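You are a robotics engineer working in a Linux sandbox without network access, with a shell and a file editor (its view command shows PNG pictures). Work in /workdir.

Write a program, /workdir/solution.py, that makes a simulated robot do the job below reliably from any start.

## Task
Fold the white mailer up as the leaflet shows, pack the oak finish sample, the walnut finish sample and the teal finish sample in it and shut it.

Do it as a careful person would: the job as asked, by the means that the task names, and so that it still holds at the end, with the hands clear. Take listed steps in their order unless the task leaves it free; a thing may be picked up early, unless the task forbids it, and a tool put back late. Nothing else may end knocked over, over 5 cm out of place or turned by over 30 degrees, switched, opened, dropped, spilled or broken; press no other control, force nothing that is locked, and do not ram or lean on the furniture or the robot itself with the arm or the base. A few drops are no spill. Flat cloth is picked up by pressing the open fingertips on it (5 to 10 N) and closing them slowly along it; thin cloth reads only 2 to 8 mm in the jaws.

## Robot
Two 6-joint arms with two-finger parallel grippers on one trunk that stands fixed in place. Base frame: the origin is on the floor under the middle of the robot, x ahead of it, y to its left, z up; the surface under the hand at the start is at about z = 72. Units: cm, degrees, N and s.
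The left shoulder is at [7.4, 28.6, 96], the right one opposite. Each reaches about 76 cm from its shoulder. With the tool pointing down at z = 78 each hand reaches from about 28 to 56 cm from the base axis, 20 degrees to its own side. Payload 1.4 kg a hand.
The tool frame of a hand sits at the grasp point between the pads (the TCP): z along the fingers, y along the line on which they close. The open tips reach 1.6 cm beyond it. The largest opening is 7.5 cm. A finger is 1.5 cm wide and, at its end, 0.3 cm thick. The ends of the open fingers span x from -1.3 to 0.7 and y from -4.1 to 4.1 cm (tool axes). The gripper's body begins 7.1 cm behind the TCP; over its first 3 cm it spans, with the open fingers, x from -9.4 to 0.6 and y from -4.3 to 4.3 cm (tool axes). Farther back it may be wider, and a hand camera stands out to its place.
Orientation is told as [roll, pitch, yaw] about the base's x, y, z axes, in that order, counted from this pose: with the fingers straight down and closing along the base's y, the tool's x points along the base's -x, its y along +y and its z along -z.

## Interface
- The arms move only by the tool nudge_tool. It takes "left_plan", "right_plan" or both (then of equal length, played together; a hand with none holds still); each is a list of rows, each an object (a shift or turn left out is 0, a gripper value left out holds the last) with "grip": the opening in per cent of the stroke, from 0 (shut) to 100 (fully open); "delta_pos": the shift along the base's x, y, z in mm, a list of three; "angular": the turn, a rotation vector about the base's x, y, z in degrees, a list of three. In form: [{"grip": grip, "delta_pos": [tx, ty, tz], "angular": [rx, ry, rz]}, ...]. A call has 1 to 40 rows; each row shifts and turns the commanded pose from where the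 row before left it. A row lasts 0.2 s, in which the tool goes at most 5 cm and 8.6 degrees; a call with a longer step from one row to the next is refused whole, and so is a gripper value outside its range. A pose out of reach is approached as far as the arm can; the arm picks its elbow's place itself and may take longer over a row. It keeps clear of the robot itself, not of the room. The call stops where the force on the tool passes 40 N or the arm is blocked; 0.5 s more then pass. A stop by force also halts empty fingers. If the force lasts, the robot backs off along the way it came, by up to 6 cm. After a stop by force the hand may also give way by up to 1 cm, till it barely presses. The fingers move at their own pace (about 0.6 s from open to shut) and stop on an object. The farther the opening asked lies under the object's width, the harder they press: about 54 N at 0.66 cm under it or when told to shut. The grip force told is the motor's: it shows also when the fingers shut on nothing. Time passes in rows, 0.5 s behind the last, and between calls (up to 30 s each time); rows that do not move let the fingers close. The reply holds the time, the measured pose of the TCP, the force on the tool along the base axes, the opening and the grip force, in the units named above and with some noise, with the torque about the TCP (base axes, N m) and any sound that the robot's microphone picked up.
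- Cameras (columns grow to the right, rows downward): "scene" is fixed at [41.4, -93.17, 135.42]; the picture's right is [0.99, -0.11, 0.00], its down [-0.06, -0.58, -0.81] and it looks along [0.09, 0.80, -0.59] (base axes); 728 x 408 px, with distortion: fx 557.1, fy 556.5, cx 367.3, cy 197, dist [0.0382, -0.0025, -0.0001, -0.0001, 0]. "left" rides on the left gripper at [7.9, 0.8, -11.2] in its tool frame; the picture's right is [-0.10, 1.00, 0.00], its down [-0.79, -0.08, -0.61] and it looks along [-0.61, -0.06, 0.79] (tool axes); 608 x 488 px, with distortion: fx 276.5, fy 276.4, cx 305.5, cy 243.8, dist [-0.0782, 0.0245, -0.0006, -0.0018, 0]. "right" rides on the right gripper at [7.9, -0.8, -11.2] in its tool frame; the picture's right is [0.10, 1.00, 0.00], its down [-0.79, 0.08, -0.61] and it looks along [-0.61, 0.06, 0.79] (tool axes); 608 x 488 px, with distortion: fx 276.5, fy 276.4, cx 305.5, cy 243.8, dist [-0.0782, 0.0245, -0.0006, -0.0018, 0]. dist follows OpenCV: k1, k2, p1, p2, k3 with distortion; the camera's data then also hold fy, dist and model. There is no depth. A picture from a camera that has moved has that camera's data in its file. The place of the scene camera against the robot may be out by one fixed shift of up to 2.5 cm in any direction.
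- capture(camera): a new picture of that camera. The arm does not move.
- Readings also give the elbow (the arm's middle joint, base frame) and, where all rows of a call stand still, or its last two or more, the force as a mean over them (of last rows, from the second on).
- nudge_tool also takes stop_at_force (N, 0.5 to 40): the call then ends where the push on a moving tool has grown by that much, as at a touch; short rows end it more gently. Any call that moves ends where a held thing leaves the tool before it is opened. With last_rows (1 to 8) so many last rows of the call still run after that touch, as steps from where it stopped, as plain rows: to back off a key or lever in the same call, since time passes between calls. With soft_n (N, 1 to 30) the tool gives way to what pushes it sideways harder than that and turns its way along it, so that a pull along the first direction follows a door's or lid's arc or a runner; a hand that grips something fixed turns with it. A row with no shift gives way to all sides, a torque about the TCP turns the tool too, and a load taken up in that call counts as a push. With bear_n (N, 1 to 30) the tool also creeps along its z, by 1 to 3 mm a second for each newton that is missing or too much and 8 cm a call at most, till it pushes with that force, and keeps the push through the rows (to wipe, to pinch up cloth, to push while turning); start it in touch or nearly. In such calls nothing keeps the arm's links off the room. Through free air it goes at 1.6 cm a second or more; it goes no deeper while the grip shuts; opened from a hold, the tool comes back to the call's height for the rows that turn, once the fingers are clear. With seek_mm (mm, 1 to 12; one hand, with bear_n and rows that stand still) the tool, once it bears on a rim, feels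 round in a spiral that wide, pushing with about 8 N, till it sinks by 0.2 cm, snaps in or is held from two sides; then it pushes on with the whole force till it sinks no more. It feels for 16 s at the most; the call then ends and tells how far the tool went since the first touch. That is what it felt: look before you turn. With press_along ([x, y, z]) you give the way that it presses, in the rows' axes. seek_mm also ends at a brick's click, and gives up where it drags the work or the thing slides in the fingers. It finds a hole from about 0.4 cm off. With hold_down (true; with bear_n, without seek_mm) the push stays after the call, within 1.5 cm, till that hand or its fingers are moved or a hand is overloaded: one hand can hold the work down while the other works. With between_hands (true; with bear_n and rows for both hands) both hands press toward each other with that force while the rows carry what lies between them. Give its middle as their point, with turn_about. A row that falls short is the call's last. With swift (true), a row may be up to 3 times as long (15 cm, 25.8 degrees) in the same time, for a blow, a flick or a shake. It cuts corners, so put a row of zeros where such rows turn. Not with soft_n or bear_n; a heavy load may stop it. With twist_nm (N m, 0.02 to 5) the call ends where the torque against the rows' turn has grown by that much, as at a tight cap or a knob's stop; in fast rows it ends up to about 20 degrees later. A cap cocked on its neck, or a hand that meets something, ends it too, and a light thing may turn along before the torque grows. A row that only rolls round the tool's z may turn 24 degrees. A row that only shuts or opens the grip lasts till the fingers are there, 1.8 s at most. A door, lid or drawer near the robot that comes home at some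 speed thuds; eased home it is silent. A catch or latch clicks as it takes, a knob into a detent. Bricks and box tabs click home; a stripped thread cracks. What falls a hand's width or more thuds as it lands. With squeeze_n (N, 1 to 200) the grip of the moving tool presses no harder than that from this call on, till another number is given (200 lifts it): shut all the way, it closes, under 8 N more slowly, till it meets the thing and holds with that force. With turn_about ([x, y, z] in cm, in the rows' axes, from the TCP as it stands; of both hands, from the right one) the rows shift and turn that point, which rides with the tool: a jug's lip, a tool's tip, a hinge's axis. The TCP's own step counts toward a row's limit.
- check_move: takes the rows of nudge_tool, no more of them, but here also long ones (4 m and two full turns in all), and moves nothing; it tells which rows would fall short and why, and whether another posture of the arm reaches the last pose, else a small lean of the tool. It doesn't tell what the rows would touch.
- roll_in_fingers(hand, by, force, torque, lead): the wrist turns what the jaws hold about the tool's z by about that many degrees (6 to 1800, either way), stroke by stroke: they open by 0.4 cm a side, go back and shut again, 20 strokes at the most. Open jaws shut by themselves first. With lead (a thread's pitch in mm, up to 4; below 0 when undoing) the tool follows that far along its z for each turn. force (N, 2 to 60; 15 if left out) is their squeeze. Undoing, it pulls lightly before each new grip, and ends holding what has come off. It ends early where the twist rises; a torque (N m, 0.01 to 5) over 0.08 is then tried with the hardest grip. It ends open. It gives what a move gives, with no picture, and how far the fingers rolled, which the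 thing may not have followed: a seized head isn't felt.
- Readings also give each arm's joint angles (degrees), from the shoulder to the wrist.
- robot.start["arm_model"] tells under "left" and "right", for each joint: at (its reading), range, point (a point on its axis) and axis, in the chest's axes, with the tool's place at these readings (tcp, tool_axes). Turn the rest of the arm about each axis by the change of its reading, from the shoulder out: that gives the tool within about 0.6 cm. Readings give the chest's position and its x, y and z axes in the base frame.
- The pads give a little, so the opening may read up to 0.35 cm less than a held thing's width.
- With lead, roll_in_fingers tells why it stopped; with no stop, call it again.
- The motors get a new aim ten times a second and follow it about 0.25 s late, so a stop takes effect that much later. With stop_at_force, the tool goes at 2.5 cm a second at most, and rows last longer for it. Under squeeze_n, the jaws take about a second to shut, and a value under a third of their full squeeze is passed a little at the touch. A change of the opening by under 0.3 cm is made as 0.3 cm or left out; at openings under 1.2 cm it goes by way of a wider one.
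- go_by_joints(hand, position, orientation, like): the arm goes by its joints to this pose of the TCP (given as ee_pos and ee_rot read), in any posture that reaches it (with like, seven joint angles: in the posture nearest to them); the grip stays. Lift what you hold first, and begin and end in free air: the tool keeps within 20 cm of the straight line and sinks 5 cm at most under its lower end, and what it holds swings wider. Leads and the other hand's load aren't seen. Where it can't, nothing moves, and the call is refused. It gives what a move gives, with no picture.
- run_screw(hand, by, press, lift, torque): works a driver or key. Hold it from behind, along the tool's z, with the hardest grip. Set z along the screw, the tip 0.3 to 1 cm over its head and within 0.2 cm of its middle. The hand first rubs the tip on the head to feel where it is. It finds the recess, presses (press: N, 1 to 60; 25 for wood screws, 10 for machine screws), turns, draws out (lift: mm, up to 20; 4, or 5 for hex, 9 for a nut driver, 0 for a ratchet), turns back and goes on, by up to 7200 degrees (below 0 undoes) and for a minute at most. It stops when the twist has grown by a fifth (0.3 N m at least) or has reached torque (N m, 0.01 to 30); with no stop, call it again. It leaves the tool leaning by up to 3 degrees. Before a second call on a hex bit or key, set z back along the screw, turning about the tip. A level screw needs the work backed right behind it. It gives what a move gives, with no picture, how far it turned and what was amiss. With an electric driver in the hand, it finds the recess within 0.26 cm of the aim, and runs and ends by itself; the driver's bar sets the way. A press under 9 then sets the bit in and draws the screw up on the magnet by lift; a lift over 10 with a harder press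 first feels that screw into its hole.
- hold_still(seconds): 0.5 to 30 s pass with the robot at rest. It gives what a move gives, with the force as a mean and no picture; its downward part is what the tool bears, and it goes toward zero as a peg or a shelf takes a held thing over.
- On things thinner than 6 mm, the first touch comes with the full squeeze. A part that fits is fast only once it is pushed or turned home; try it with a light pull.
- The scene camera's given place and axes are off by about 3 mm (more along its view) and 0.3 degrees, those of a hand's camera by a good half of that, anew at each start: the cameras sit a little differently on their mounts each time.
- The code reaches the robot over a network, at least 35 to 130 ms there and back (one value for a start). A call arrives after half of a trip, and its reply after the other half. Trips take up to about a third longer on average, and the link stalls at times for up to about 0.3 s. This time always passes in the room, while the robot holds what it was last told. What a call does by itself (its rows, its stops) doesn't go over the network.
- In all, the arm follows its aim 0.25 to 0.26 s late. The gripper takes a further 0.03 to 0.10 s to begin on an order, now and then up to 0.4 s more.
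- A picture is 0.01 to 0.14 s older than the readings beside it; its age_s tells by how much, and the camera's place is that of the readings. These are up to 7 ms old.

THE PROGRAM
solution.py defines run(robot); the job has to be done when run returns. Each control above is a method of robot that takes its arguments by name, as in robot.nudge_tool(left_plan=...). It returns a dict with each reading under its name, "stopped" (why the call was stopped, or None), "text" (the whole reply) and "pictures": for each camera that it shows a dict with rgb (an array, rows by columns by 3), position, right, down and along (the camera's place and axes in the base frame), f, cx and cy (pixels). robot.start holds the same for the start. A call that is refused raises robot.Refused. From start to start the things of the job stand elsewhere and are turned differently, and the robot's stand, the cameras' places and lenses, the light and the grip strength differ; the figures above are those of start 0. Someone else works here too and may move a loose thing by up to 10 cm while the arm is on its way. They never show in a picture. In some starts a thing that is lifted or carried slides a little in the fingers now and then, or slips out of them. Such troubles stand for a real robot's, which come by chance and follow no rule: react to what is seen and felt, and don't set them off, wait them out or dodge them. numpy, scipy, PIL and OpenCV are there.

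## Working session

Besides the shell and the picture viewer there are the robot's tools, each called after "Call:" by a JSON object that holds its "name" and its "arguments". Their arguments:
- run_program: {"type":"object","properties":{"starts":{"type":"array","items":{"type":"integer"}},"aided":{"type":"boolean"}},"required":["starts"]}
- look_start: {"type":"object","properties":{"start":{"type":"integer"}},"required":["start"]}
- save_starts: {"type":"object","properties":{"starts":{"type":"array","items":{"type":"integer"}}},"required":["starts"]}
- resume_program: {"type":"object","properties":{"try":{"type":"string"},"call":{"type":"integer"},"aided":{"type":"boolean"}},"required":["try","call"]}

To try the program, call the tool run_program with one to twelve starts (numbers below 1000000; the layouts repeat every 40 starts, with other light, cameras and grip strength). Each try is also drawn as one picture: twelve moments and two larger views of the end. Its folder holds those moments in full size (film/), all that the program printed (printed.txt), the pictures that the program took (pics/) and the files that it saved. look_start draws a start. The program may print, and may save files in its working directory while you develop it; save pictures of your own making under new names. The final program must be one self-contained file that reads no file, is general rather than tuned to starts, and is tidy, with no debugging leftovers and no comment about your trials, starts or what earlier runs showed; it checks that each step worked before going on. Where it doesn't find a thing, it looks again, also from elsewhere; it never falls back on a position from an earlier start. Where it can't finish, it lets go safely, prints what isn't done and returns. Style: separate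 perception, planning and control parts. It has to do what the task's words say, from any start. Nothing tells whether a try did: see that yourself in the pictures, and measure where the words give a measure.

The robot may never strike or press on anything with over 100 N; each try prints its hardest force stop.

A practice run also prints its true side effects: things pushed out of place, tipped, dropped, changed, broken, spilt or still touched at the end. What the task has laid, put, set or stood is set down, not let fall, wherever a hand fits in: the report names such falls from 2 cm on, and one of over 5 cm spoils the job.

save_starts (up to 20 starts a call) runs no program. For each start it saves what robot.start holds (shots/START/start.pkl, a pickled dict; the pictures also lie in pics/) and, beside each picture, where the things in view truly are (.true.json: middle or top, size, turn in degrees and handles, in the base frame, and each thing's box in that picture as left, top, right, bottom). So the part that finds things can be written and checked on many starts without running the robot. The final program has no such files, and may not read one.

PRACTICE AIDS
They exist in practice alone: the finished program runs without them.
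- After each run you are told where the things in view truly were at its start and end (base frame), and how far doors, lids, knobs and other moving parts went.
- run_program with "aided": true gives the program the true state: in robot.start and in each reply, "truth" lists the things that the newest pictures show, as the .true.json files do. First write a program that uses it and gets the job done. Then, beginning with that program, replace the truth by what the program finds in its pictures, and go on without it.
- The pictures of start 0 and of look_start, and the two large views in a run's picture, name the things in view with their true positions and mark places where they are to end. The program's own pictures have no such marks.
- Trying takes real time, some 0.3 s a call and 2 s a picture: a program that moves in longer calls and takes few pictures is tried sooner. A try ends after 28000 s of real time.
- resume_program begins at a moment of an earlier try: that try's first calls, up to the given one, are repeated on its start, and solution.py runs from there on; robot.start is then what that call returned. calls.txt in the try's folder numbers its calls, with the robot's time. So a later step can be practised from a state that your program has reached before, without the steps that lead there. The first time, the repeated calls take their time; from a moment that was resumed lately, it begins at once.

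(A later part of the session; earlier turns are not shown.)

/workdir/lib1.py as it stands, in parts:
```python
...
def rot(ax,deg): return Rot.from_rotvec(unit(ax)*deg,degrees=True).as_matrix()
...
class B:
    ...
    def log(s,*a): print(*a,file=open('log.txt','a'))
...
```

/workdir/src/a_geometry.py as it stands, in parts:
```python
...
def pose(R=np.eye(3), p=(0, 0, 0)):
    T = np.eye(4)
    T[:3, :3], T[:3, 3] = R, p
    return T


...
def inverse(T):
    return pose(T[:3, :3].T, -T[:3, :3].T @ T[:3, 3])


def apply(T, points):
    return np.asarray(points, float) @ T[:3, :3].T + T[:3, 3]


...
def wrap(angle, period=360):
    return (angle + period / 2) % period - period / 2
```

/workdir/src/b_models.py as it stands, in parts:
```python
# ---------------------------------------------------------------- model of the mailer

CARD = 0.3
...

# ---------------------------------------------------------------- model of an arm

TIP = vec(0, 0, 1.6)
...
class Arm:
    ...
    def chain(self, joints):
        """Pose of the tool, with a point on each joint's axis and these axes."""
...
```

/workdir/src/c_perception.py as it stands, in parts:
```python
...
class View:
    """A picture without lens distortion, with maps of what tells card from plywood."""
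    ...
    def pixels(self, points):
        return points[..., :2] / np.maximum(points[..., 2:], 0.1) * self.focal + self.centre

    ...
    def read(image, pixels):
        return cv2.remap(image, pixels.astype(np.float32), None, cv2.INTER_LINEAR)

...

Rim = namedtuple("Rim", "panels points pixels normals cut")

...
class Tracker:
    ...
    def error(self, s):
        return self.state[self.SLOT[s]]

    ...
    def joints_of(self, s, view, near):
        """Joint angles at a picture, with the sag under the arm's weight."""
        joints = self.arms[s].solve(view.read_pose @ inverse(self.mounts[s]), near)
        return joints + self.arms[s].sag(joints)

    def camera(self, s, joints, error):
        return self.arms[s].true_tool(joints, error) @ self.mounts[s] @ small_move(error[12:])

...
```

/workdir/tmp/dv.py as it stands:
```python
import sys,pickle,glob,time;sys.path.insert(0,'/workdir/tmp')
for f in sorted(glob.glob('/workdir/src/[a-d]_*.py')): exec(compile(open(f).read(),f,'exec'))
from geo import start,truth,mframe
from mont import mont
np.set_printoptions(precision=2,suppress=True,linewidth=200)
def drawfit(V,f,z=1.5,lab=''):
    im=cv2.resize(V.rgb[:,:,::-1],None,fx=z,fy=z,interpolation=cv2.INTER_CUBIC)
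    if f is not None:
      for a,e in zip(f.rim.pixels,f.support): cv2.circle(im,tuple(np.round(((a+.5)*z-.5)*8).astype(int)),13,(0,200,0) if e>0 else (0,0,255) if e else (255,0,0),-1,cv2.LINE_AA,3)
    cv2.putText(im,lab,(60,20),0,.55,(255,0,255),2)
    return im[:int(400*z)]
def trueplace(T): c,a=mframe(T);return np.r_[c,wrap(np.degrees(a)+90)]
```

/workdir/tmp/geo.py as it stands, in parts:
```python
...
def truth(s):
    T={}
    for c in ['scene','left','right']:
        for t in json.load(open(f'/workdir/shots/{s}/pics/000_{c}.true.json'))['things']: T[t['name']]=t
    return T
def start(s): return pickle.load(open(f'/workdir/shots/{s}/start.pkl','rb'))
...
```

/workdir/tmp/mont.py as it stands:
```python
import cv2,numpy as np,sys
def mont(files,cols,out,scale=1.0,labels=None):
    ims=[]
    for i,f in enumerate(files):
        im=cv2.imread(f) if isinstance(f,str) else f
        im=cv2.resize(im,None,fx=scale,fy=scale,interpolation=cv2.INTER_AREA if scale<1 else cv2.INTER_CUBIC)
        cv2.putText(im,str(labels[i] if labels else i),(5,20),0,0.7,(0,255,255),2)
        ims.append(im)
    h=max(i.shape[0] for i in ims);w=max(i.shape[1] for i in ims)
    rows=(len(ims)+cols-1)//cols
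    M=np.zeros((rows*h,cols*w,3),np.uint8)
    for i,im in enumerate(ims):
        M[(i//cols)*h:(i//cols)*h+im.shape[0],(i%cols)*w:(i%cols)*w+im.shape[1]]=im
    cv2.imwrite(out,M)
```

View /workdir/tmp/z.png

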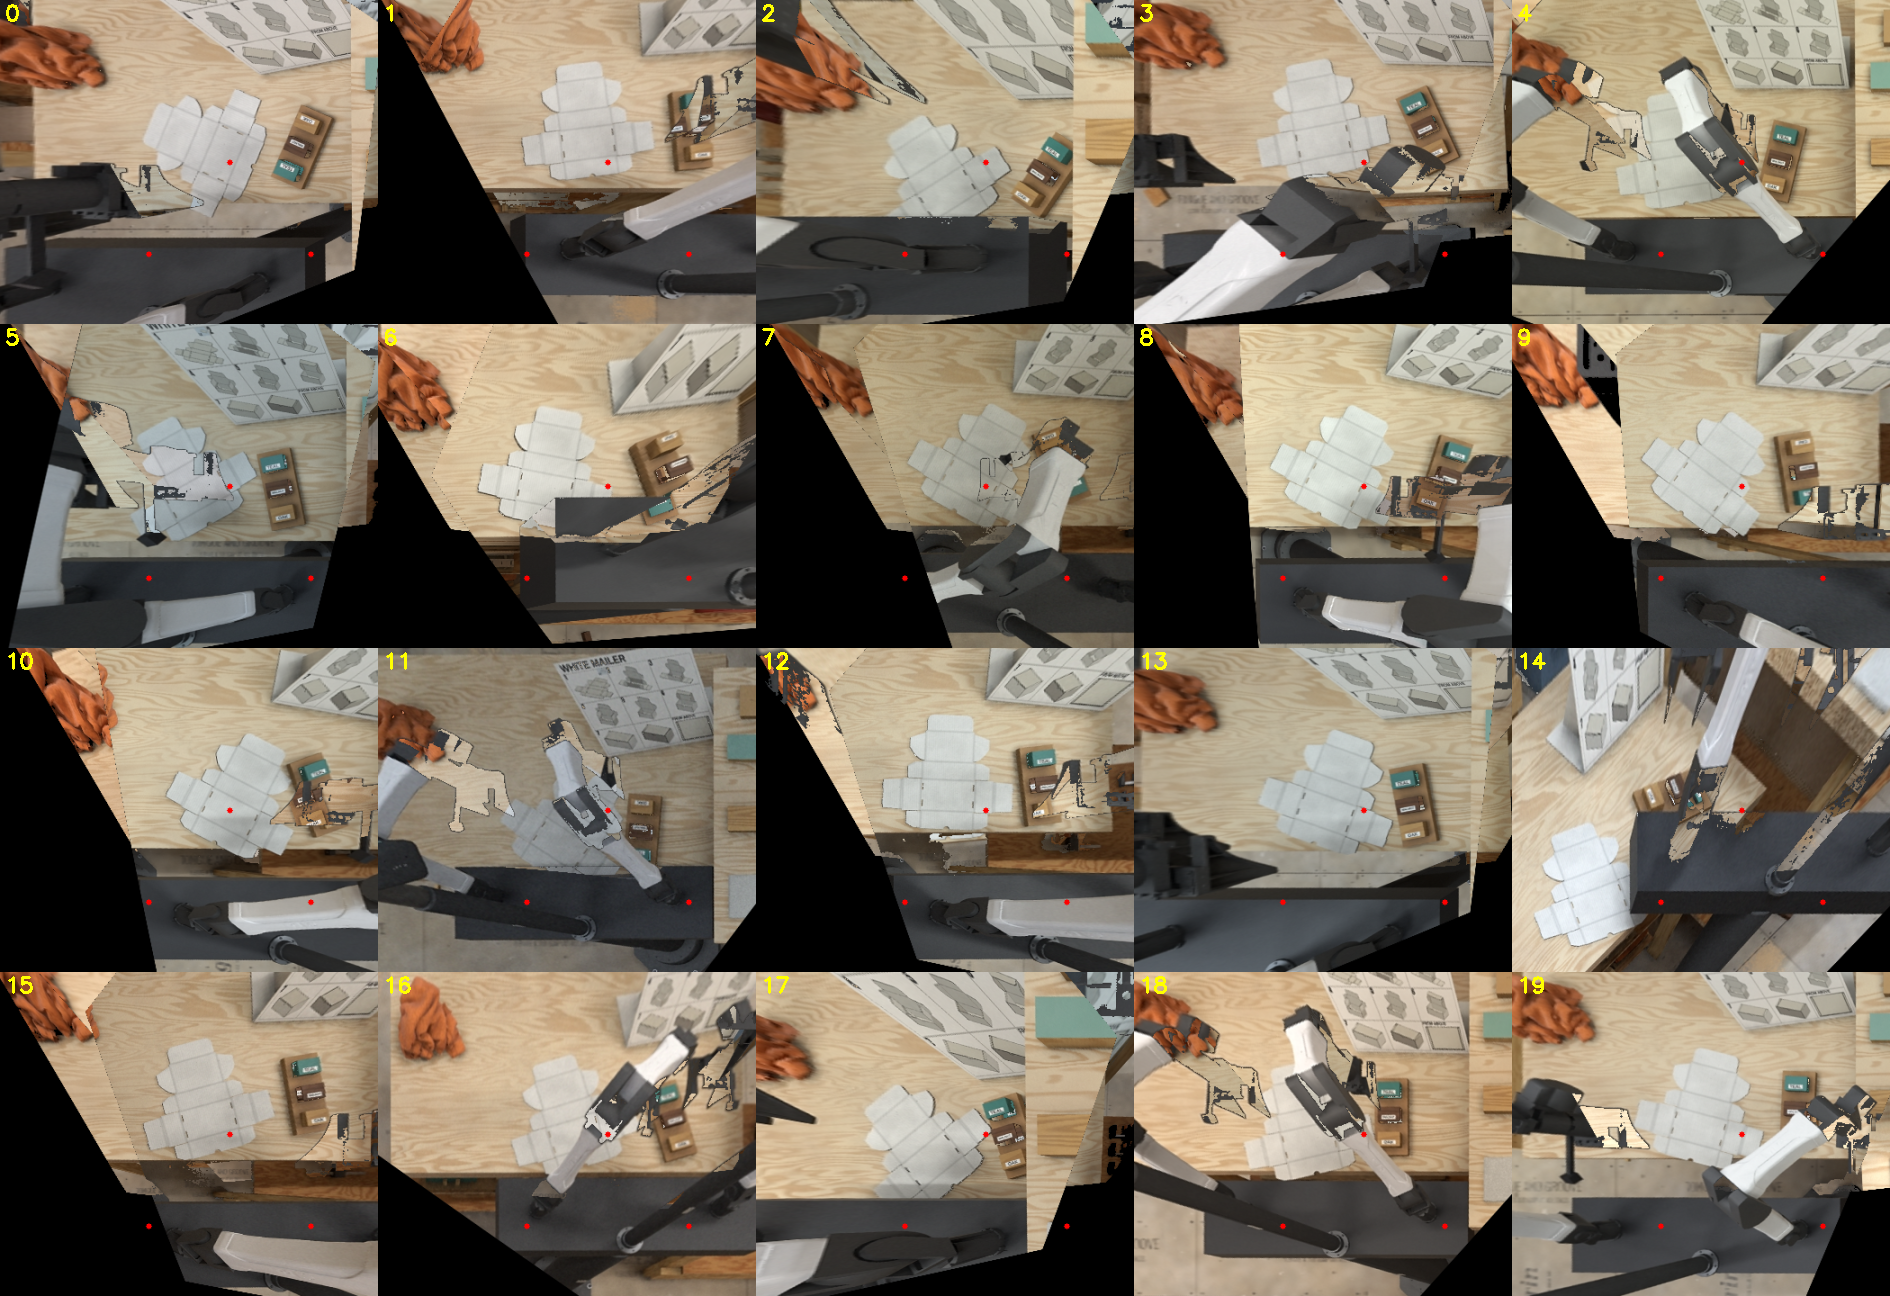

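```bash
cd /workdir/tmp; cat ../e15.py; cat > t7.py <<'E'
from dv import *
TR=pickle.load(open('trk.pkl','rb'));ims=[]
for n in TR:
    L=pickle.load(open(f'/workdir/runs/070_start{n}/log.pkl','rb'));tr=TR[n];T=truth(n);acc=[];cnt=[]
    w=T['walnut finish sample'];k=20
    x,y=np.meshgrid(np.arange(-14,14,1/k),np.arange(-6,6,1/k));P=apply(pose(rot(Z,w['yaw']+90),[*w['centre'][:2],75]),np.stack([x,-y,0*x],-1))
    for c,last,r in L:
        if c!='right': continue
        V=View(r['pictures'][c]);q=tr.joints_of(-1,V,np.delete(last['right_joint angles'],2));C=tr.camera(-1,q,tr.error(-1))
        px=V.pixels(apply(inverse(C),P));im=V.read(V.rgb,px).astype(float);ok=V.read(V.clear,px)>.99
        im[~ok]=np.nan
        if np.linalg.norm(C[:3,3]-[*w['centre']])<42: acc.append(im)
    print(n,len(acc));im=np.nan_to_num(np.nanmedian(acc,0)).astype(np.uint8)[:,:,::-1].copy()
    for cx in(-9,0,9): cv2.rectangle(im,(int((cx-2.6+14)*k),2*k),(int((cx+2.6+14)*k),10*k),(0,255,0),1)
    ims.append(im)
    m=im.min(2).astype(float)
    for cx in(-9,0,9):
        a=m[int(3.1*k):int(8.9*k),int((cx+14-2.4)*k):int((cx+14+1)*k)];ys,xs=np.nonzero(a>(a.max()*.6+np.median(a[:,-8:])*.4))
        if len(xs): print('  x %.2f %.2f y %.2f %.2f'%(xs.min()/k-2.4,xs.max()/k-2.4,ys.min()/k-2.9,ys.max()/k-2.9))
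mont(ims,2,'z.png',1)
E
rm -f z.png; python t7.py 2>&1 | grep -v Warn
```

```text
CAL={'left': [[41.1, 5.1, 87.8, -21.3, 177.4, 8.5], [33.7, 18.3, 95.3, 7.8, 169.9, -15.5], [43.3, 13.0, 83.5, -43.6, -163.9, 5.4], [43.4, 15.4, 84.8, -43.5, 160.9, -37.7], [36.9, 10.7, 93.3, -103.4, 145.3, -18.4], [44.5, 28.0, 80.3, -15.7, -164.5, 35.6], [32.6, 18.8, 89.1, -59.1, 140.6, -30.8], [34.3, 5.8, 95.0, 25.6, 150.9, 1.5], [30.0, 17.1, 84.6, 7.2, 178.5, -1.7], [31.7, 13.5, 81.9, 92.7, -152.2, 5.3], [40.8, 31.3, 80.3, -12.9, 170.4, -53.0], [38.6, 13.9, 81.0, 58.2, 116.3, -8.3], [38.6, 14.5, 97.0, 131.5, 93.6, 13.2], [39.8, 15.0, 81.7, -138.9, -113.8, 0.3], [41.5, 2.8, 81.8, -154.8, -54.4, -6.1], [36.8, 8.0, 83.9, 100.4, 117.7, 78.2], [45.2, 8.0, 93.2, 120.3, 122.1, 4.4], [46.5, 16.8, 88.1, 104.3, 92.6, 13.6], [33.5, 22.2, 94.2, 138.7, 112.6, -3.1], [30.2, 10.0, 90.3, -54.8, -159.4, -1.7], [35.6, 9.0, 81.6, -102.7, -136.3, -10.7], [46.5, 22.9, 90.2, 143.5, 101.3, 2.4], [26.7, 26.6, 80.7, 128.2, 108.0, 23.5], [26.2, 23.2, 91.8, 108.5, 122.2, -14.2], [30.9, 23.2, 94.6, -136.2, -91.3, -49.9], [44.2, 26.4, 86.6, -84.0, -156.6, -2.8], [44.1, 4.2, 90.3, 108.0, 134.7, 26.0], [34.5, 26.0, 93.9, 139.8, 109.1, -9.3]], 'right': [[27.0, -0.6, 92.5, -55.6, -155.1, -28.0], [34.3, 11.8, 81.2, 44.0, 173.6, 0.6], [47.1, -3.7, 81.6, -47.8, 159.5, 34.0], [34.2, -1.7, 86.0, 56.8, 142.4, 93.0], [31.7, 3.0, 86.9, -34.1, -159.8, -71.4], [39.4, 8.2, 94.4, 71.5, 130.2, 60.2], [31.3, 0.3, 84.0, -16.7, 159.6, 25.6], [39.3, 8.4, 91.0, 52.3, 139.4, 55.6], [37.6, 5.2, 82.1, 53.1, 143.9, 22.0], [35.1, 4.6, 88.0, 18.0, 169.3, 15.7], [33.9, 5.7, 85.8, -29.0, 150.1, 71.5], [40.9, -3.6, 83.2, -23.9, -145.5, -67.8], [32.7, -5.5, 90.9, -1.3, 155.6, 20.9], [26.3, 0.3, 92.0, -70.3, 153.3, 53.7], [45.9, -0.5, 90.8, 29.8, 153.6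, 78.7], [33.8, 2.8, 82.0, 54.3, 169.3, 4.1], [33.0, 16.3, 88.3, 27.4, 162.2, 48.0], [41.5, 2.5, 80.2, -83.8, 148.4, 28.4], [47.1, 1.1, 85.8, -106.0, 74.6, 16.9], [30.5, -5.7, 84.4, -111.5, 127.7, 15.8], [36.5, 4.6, 87.6, -145.1, 58.0, -42.3], [48.3, -4.3, 88.9, -154.3, 76.1, -8.9], [32.6, 10.9, 93.3, -62.0, 137.2, 1.5], [38.3, 1.4, 91.8, -138.4, 86.7, -48.7], [51.0, -12.2, 84.1, -140.7, 71.1, 4.9], [36.5, 0.6, 80.0, -73.8, 106.8, 14.3], [43.6, -8.5, 90.3, 127.5, -125.0, 5.0], [38.3, -1.1, 81.5, -38.8, 127.3, 26.9]]}
def main(b):
    b.cap('scene','left','right')
    for H,O,s in (('L','R',1),('R','L',-1)):
        b.go('park',**{O:at([32,-s*42,95],ori(0),0)},world=True)
        b.go('home',**{H:at([30,s*4,93],ori(0),0)},world=True)
        for i,c in enumerate(CAL[HN[H]]):
            b.go('c',**{H:(np.array(c[:3]),Rot.from_rotvec(c[3:],degrees=True).as_matrix(),0,None)},world=True,wait=2)
            b.cap(HN[H])
        b.go('home',**{H:at([32,s*10,95],ori(0),0)},world=True)
28 29
  x -1.65 -0.25 y -1.90 2.85
  x -1.70 -0.30 y -1.80 2.85
  x -1.75 -0.35 y -1.75 2.85
12 25
  x -2.05 -0.70 y -2.90 2.05
  x -2.15 -0.75 y -2.90 2.05
  x -2.15 -0.85 y -2.85 2.15
21 23
  x -1.60 -0.25 y -2.40 2.55
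  x -1.65 -0.25 y -2.50 2.50
  x -1.65 -0.25 y -2.50 2.45
37 20
  x -2.40 -1.85 y -2.55 2.40
  x -2.40 -1.80 y -2.65 2.30
  x -2.40 -1.80 y -2.75 2.20
```

View /workdir/tmp/z.png

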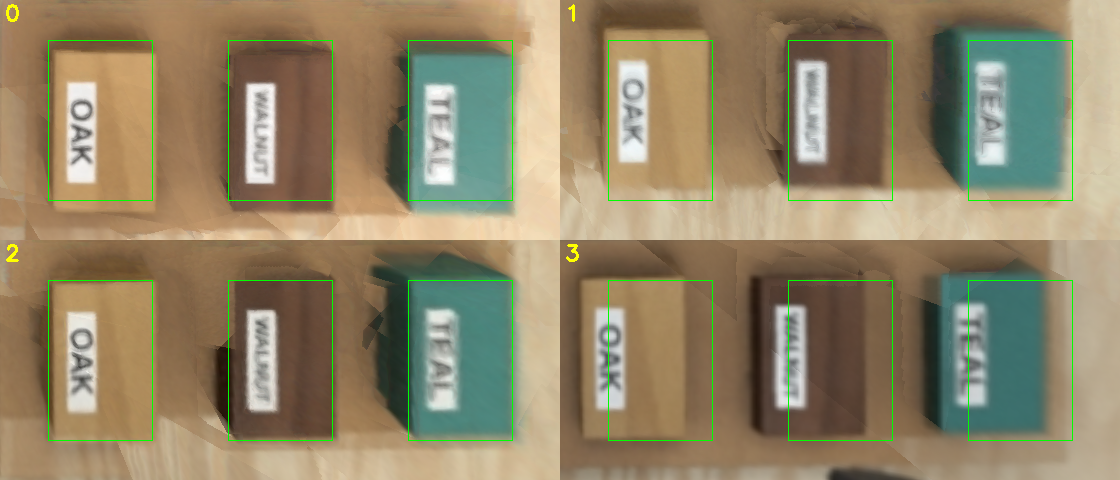

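```bash
cd /workdir
python - <<'E'
import re
p='/workdir/src/b_models.py';s=open(p).read()
s=s.replace('''# ---------------------------------------------------------------- model of an arm
''','''SAMPLES = ("oak", "walnut", "teal")
SAMPLE = vec(8.0, 5.2, 1.6)
LABEL, LABEL_OFFSET = vec(5.0, 1.45), 1.17
BOARD = 1.4


# ---------------------------------------------------------------- model of an arm
''').replace('model of the mailer\n','models of the mailer and the samples\n')
open(p,'w').write(s)
p='/workdir/src/c_perception.py';s=open(p).read()
s=s.replace('''Rim = namedtuple''','''def find_samples(view, plane, span):
    """The samples whose tops lie in a plane (its pose in the camera's frame), within `span` of
    its origin. They are found by their white labels and told apart by their colours."""
    def disc(size):
        return cv2.getStructuringElement(cv2.MORPH_ELLIPSE, (size, size))

    def colours(centre, axes, alongs, acrosses):
        spots = centre + np.array([(a, b) for a in alongs for b in acrosses]) @ axes
        return view.read(view.log, view.pixels(apply(plane, np.c_[spots, np.zeros(len(spots))]))[None])[0]

    scale = 8
    grid = np.arange(-span, span, 1 / scale)
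    spots = np.stack(np.meshgrid(grid, grid, [0]), -1)[:, :, 0]
    white = view.read(view.log, view.pixels(apply(plane, spots))).min(2)
    white = cv2.morphologyEx(white, cv2.MORPH_CLOSE, disc(7))
    excess = cv2.morphologyEx(white, cv2.MORPH_TOPHAT, disc(23))
    _, patches, stats, _ = cv2.connectedComponentsWithStats((excess > 0.36).astype(np.uint8))
    found = {}
    for i in np.flatnonzero(abs(stats[:, 4] / scale ** 2 - 11) < 6):
        patch = patches == i
        points = spots[patch & (white > np.percentile(white[patch], 75) - 0.33)][:, :2]
        centre = points.mean(0)
        variances, axes = np.linalg.eigh(np.cov(points.T))
        axes = axes.T[::-1]
        if (abs(np.sqrt(12 * variances[::-1]) - LABEL) > (0.75, 0.5)).any():
            continue
        alongs = np.linspace(-3.2, 3.2, 9)
        own = np.median(colours(centre, axes, (-3.4, -3.1, 3.1, 3.4), (-0.5, 0, 0.5)), axis=0)
        unlike = [abs(colours(centre, axes, alongs, k * vec(1.9, 2.4, 2.9, 3.3)) - own).mean() for k in (1, -1)]
        red, green, blue = own - np.percentile(colours(centre, axes, alongs / 1.5, (-0.5, 0, 0.5)), 85, axis=0)
        if min(unlike) < 0.15 and max(red, green) - min(red, blue) > 0.25:
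            name = "teal" if green > red + 0.2 else "walnut" if green < -0.75 else "oak"
            centre = centre + axes[1] * LABEL_OFFSET * np.sign(unlike[1] - unlike[0])
            found[name] = np.r_[centre, np.degrees(np.arctan2(axes[0, 1], axes[0, 0]))]
    return found


Rim = namedtuple''',1)
open(p,'w').write(s)
E
cd tmp; cat > t8.py <<'E'
from dv import *
TR=pickle.load(open('trk.pkl','rb'));t0=time.time()
for n in TR:
    L=pickle.load(open(f'/workdir/runs/070_start{n}/log.pkl','rb'));tr=TR[n];T=truth(n);E={k:[] for k in SAMPLES}
    w=T['walnut finish sample']
    for c,last,r in L:
        if c!='right': continue
        V=View(r['pictures'][c]);q=tr.joints_of(-1,V,np.delete(last['right_joint angles'],2));C=tr.camera(-1,q,tr.error(-1))
        for k,v in find_samples(V,inverse(C)@pose(p=(42,-20,75)),28).items():
            t=T[k+' finish sample'];E[k].append([*(v[:2]+(42,-20)-t['centre'][:2]),wrap(v[2]-t['yaw'],180)])
    for k in E: e=np.array(E[k]);m=np.median(e,0);print(n,k,len(e),m,np.abs(e-m).mean(0),np.abs(e-m).max(0))
print(time.time()-t0)
for n in range(40):
    V=View(start(n)['pictures']['right']);T=truth(n);o=[]
    for k,v in find_samples(V,inverse(V.read_pose)@pose(p=(42,-20,75)),28).items():
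        t=T[k+' finish sample'];o.append(k[0]+str(np.round([*(v[:2]+(42,-20)-t['centre'][:2]),wrap(v[2]-t['yaw'],180)]).astype(int)))
    print(n,*sorted(o),end=' | ')
E
python t8.py
```

```text
28 oak 5 [ 0.12 -0.58 -0.34] [0.02 0.05 0.18] [0.04 0.11 0.51]
28 walnut 9 [ 0.08 -0.7  -0.31] [0.05 0.08 0.16] [0.09 0.33 0.35]
28 teal 6 [ 0.05 -0.8   0.3 ] [0.07 0.03 0.36] [0.13 0.06 0.92]
12 oak 9 [-0.3   0.29 -0.12] [0.02 0.09 0.31] [0.09 0.33 1.58]
12 walnut 6 [-0.3   0.35  0.06] [0.04 0.05 0.21] [0.09 0.08 0.34]
12 teal 6 [-0.35  0.42  0.86] [0.04 0.1  0.25] [0.06 0.22 0.64]
21 oak 2 [0.13 0.07 0.94] [0.02 0.05 0.05] [0.02 0.05 0.05]
21 walnut 6 [ 0.24 -0.04  1.08] [0.04 0.1  0.29] [0.11 0.23 0.59]
21 teal 5 [ 0.18 -0.01  1.55] [0.08 0.06 0.62] [0.21 0.2  1.73]
37 oak 3 [-1.34  0.27  0.65] [0.01 0.09 0.06] [0.03 0.18 0.17]
37 walnut 5 [-1.39  0.08  0.96] [0.03 0.13 0.29] [0.05 0.3  0.6 ]
37 teal 5 [-1.43  0.15  1.38] [0.06 0.09 0.3 ] [0.12 0.34 1.15]
3.310734987258911
0 t[0 1 2] w[0 2 2] | 1 o[0 1 3] t[0 2 4] w[0 1 3] | 2 t[0 1 1] w[0 0 1] | 3 | 4 o[ 3  4 -3] t[ 5  3 -7] w[ 3  3 -5] | 5 o[ 0 -1 -1] t[ 0 -1  0] w[ 0 -1 -1] | 6 t[ 0  0 -2] w[ 0  0 -2] | 7 o[-1 -1 -1] t[-1 -1 -1] w[-1 -1 -1] | 8 o[0 0 1] w[0 0 1] | 9 t[ 2  0 -4] w[ 2 -1 -7] | 10 o[-1  1 -2] w[-1  0 -2] | 11 o[-1 -2  1] w[-1 -2  0] | 12 o[ 1 -1  5] t[1 1 7] w[1 0 6] | 13 o[-1 -1  0] t[-2  0  1] w[-1  0  0] | 14 | 15 o[ 0  1 -3] t[ 0  0 -4] w[ 0  1 -3] | 16 o[-1  0 -3] t[-1 -1 -3] w[-1  0 -4] | 17 o[1 1 0] t[1 1 0] w[1 1 0] | 18 o[ 0 -1 -1] t[-1 -1  2] w[ 0 -1  0] | 19 o[-3 -1  4] t[-4 -1  5] w[-4 -1  5] | 20 w[ 1  1 -2] | 21 o[1 0 2] t[2 1 2] w[1 0 2] | 22 o[ 1  0 -2] t[ 1  0 -3] w[ 1  0 -3] | 23 t[ 3  0 -3] | 24 o[-1 -1 -1] w[-1 -1 -1] | 25 o[-1  0 -1] t[-1  0  1] w[-1  0 -1] | 26 o[-3  2  5] t[-4  2  2] w[-3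  2  3] | 27 o[ 0  1 -2] t[ 0  1 -2] w[ 0  1 -2] | 28 o[-1  2 -1] w[-1  2 -2] | 29 t[ 0 -2  0] w[ 0 -1  0] | 30 o[ 0 -1 -1] | 31 o[ 1 -1  0] w[ 2 -1  0] | 32 t[ 0 -1  0] w[ 0 -1  0] | 33 t[ 1  2 -1] w[ 1  1 -2] | 34 t[-2  3 -1] w[-2  3 -3] | 35 o[ 2 -3  0] w[ 2 -3  0] | 36 | 37 o[1 1 2] t[2 2 3] w[2 1 3] | 38 t[-1 -1 -2] w[-1 -1 -2] | 39 o[-2  0  1] w[-3 -1  1] | 
```

```bash
cd /workdir/tmp; cat > t9.py <<'E'
from dv import *
import inspect
src=inspect.getsource(find_samples).replace("        if (abs(np.sqrt(12","        print('   ',centre,stats[i,4]/64,np.sqrt(12*variances[::-1]))\n        if (abs(np.sqrt(12").replace("        if min(unlike)","        print('       ',np.array(unlike),vec(red,green,blue))\n        if min(unlike)").replace("    found = {}","    found={};IM.append(np.dstack([np.clip(excess*200,0,255).astype(np.uint8)]*3)//2+view.read(view.rgb,view.pixels(apply(plane,spots)))[:,:,::-1]//2)")
IM=[];exec(src)
for n in (2,3,6,8,11,23,30,36):
    V=View(start(n)['pictures']['right']);T=truth(n);print(n,[T[k+' finish sample']['centre'][:2]-vec(42,-20) for k in SAMPLES])
    find_samples(V,inverse(V.read_pose)@pose(p=(42,-20,75)),28)
mont(IM,4,'z.png',.9)
E
rm -f z.png; python t9.py
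```

```text
2 [array([-14.9,  -2.4]), array([-7.5, -7.4]), array([  0. , -12.4])]
    [ -0.79 -11.23] 8.390625 [5.01 1.42]
        [0.42 0.02] [-1.04 -0.55 -0.57]
    [-8.26 -6.36] 8.484375 [5.06 1.44]
        [0.26 0.06] [-0.93 -1.17 -1.32]
3 [array([ 1. , -8.7]), array([ 9.2, -4.9]), array([17.4, -1.2])]
    [-1.32 -7.47] 8.671875 [5.26 1.63]
        [0.67 0.25] [-0.22 -0.38 -0.7 ]
6 [array([7. , 7.9]), array([-1.5,  4.7]), array([-9.9,  1.5])]
    [-8.72  2.16] 7.6875 [4.99 1.42]
        [0.04 0.37] [-0.99 -0.6  -0.63]
    [-17.68   4.99] 5.71875 [5.   1.32]
        [5.08 0.31] [-0.02 -0.04 -0.07]
    [-0.26  5.03] 7.171875 [5.65 1.4 ]
        [0.08 0.31] [-0.83 -1.1  -1.29]
    [8.41 8.  ] 8.671875 [5.11 1.5 ]
        [0.17 0.17] [-0.25 -0.45 -0.81]
8 [array([-7.1, -3.5]), array([ 1.4, -6.3]), array([10. , -9.1])]
    [-0.1 -6.3] 8.6875 [4.93 1.38]
        [0.44 0.09] [-0.83 -1.11 -1.28]
    [-8.54 -3.57] 7.921875 [5.01 1.42]
        [0.32 0.04] [-0.27 -0.49 -0.85]
11 [array([-1.2,  5.4]), array([-10.1,   6.2]), array([-19.1,   6.9])]
    [-1.4   3.75] 7.953125 [5.01 1.44]
        [0.05 0.16] [-0.26 -0.46 -0.78]
    [-10.2    4.49] 8.25 [5.07 1.41]
        [0.05 0.38] [-0.89 -1.15 -1.32]
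23 [array([ 15. , -11.4]), array([ 7.1, -7.1]), array([-0.8, -2.8])]
    [ 18.99 -14.12] 6.328125 [3.94 1.62]
    [-1.83 -8.88] 6.875 [5.12 1.4 ]
        [0.76 0.4 ] [-0.78 -0.69 -0.58]
    [ 3.23 -3.74] 9.5 [5.49 1.59]
        [0.02 1.05] [-0.84 -0.46 -0.5 ]
30 [array([-3.6, -1.4]), array([ 5.4, -1.8]), array([14.4, -2.2])]
    [-17.12 -25.  ] 8.453125 [6.43 1.49]
    [-4.31 -2.42] 7.984375 [5.06 1.56]
        [0.47 0.05] [-0.21 -0.37 -0.67]
    [ 4.76 -1.26] 5.421875 [2.57 1.2 ]
36 [array([20.5, -2.9]), array([12.1, -6.1]), array([ 3.7, -9.3])]
    [-17.42 -13.84] 5.765625 [3.76 1.54]
```

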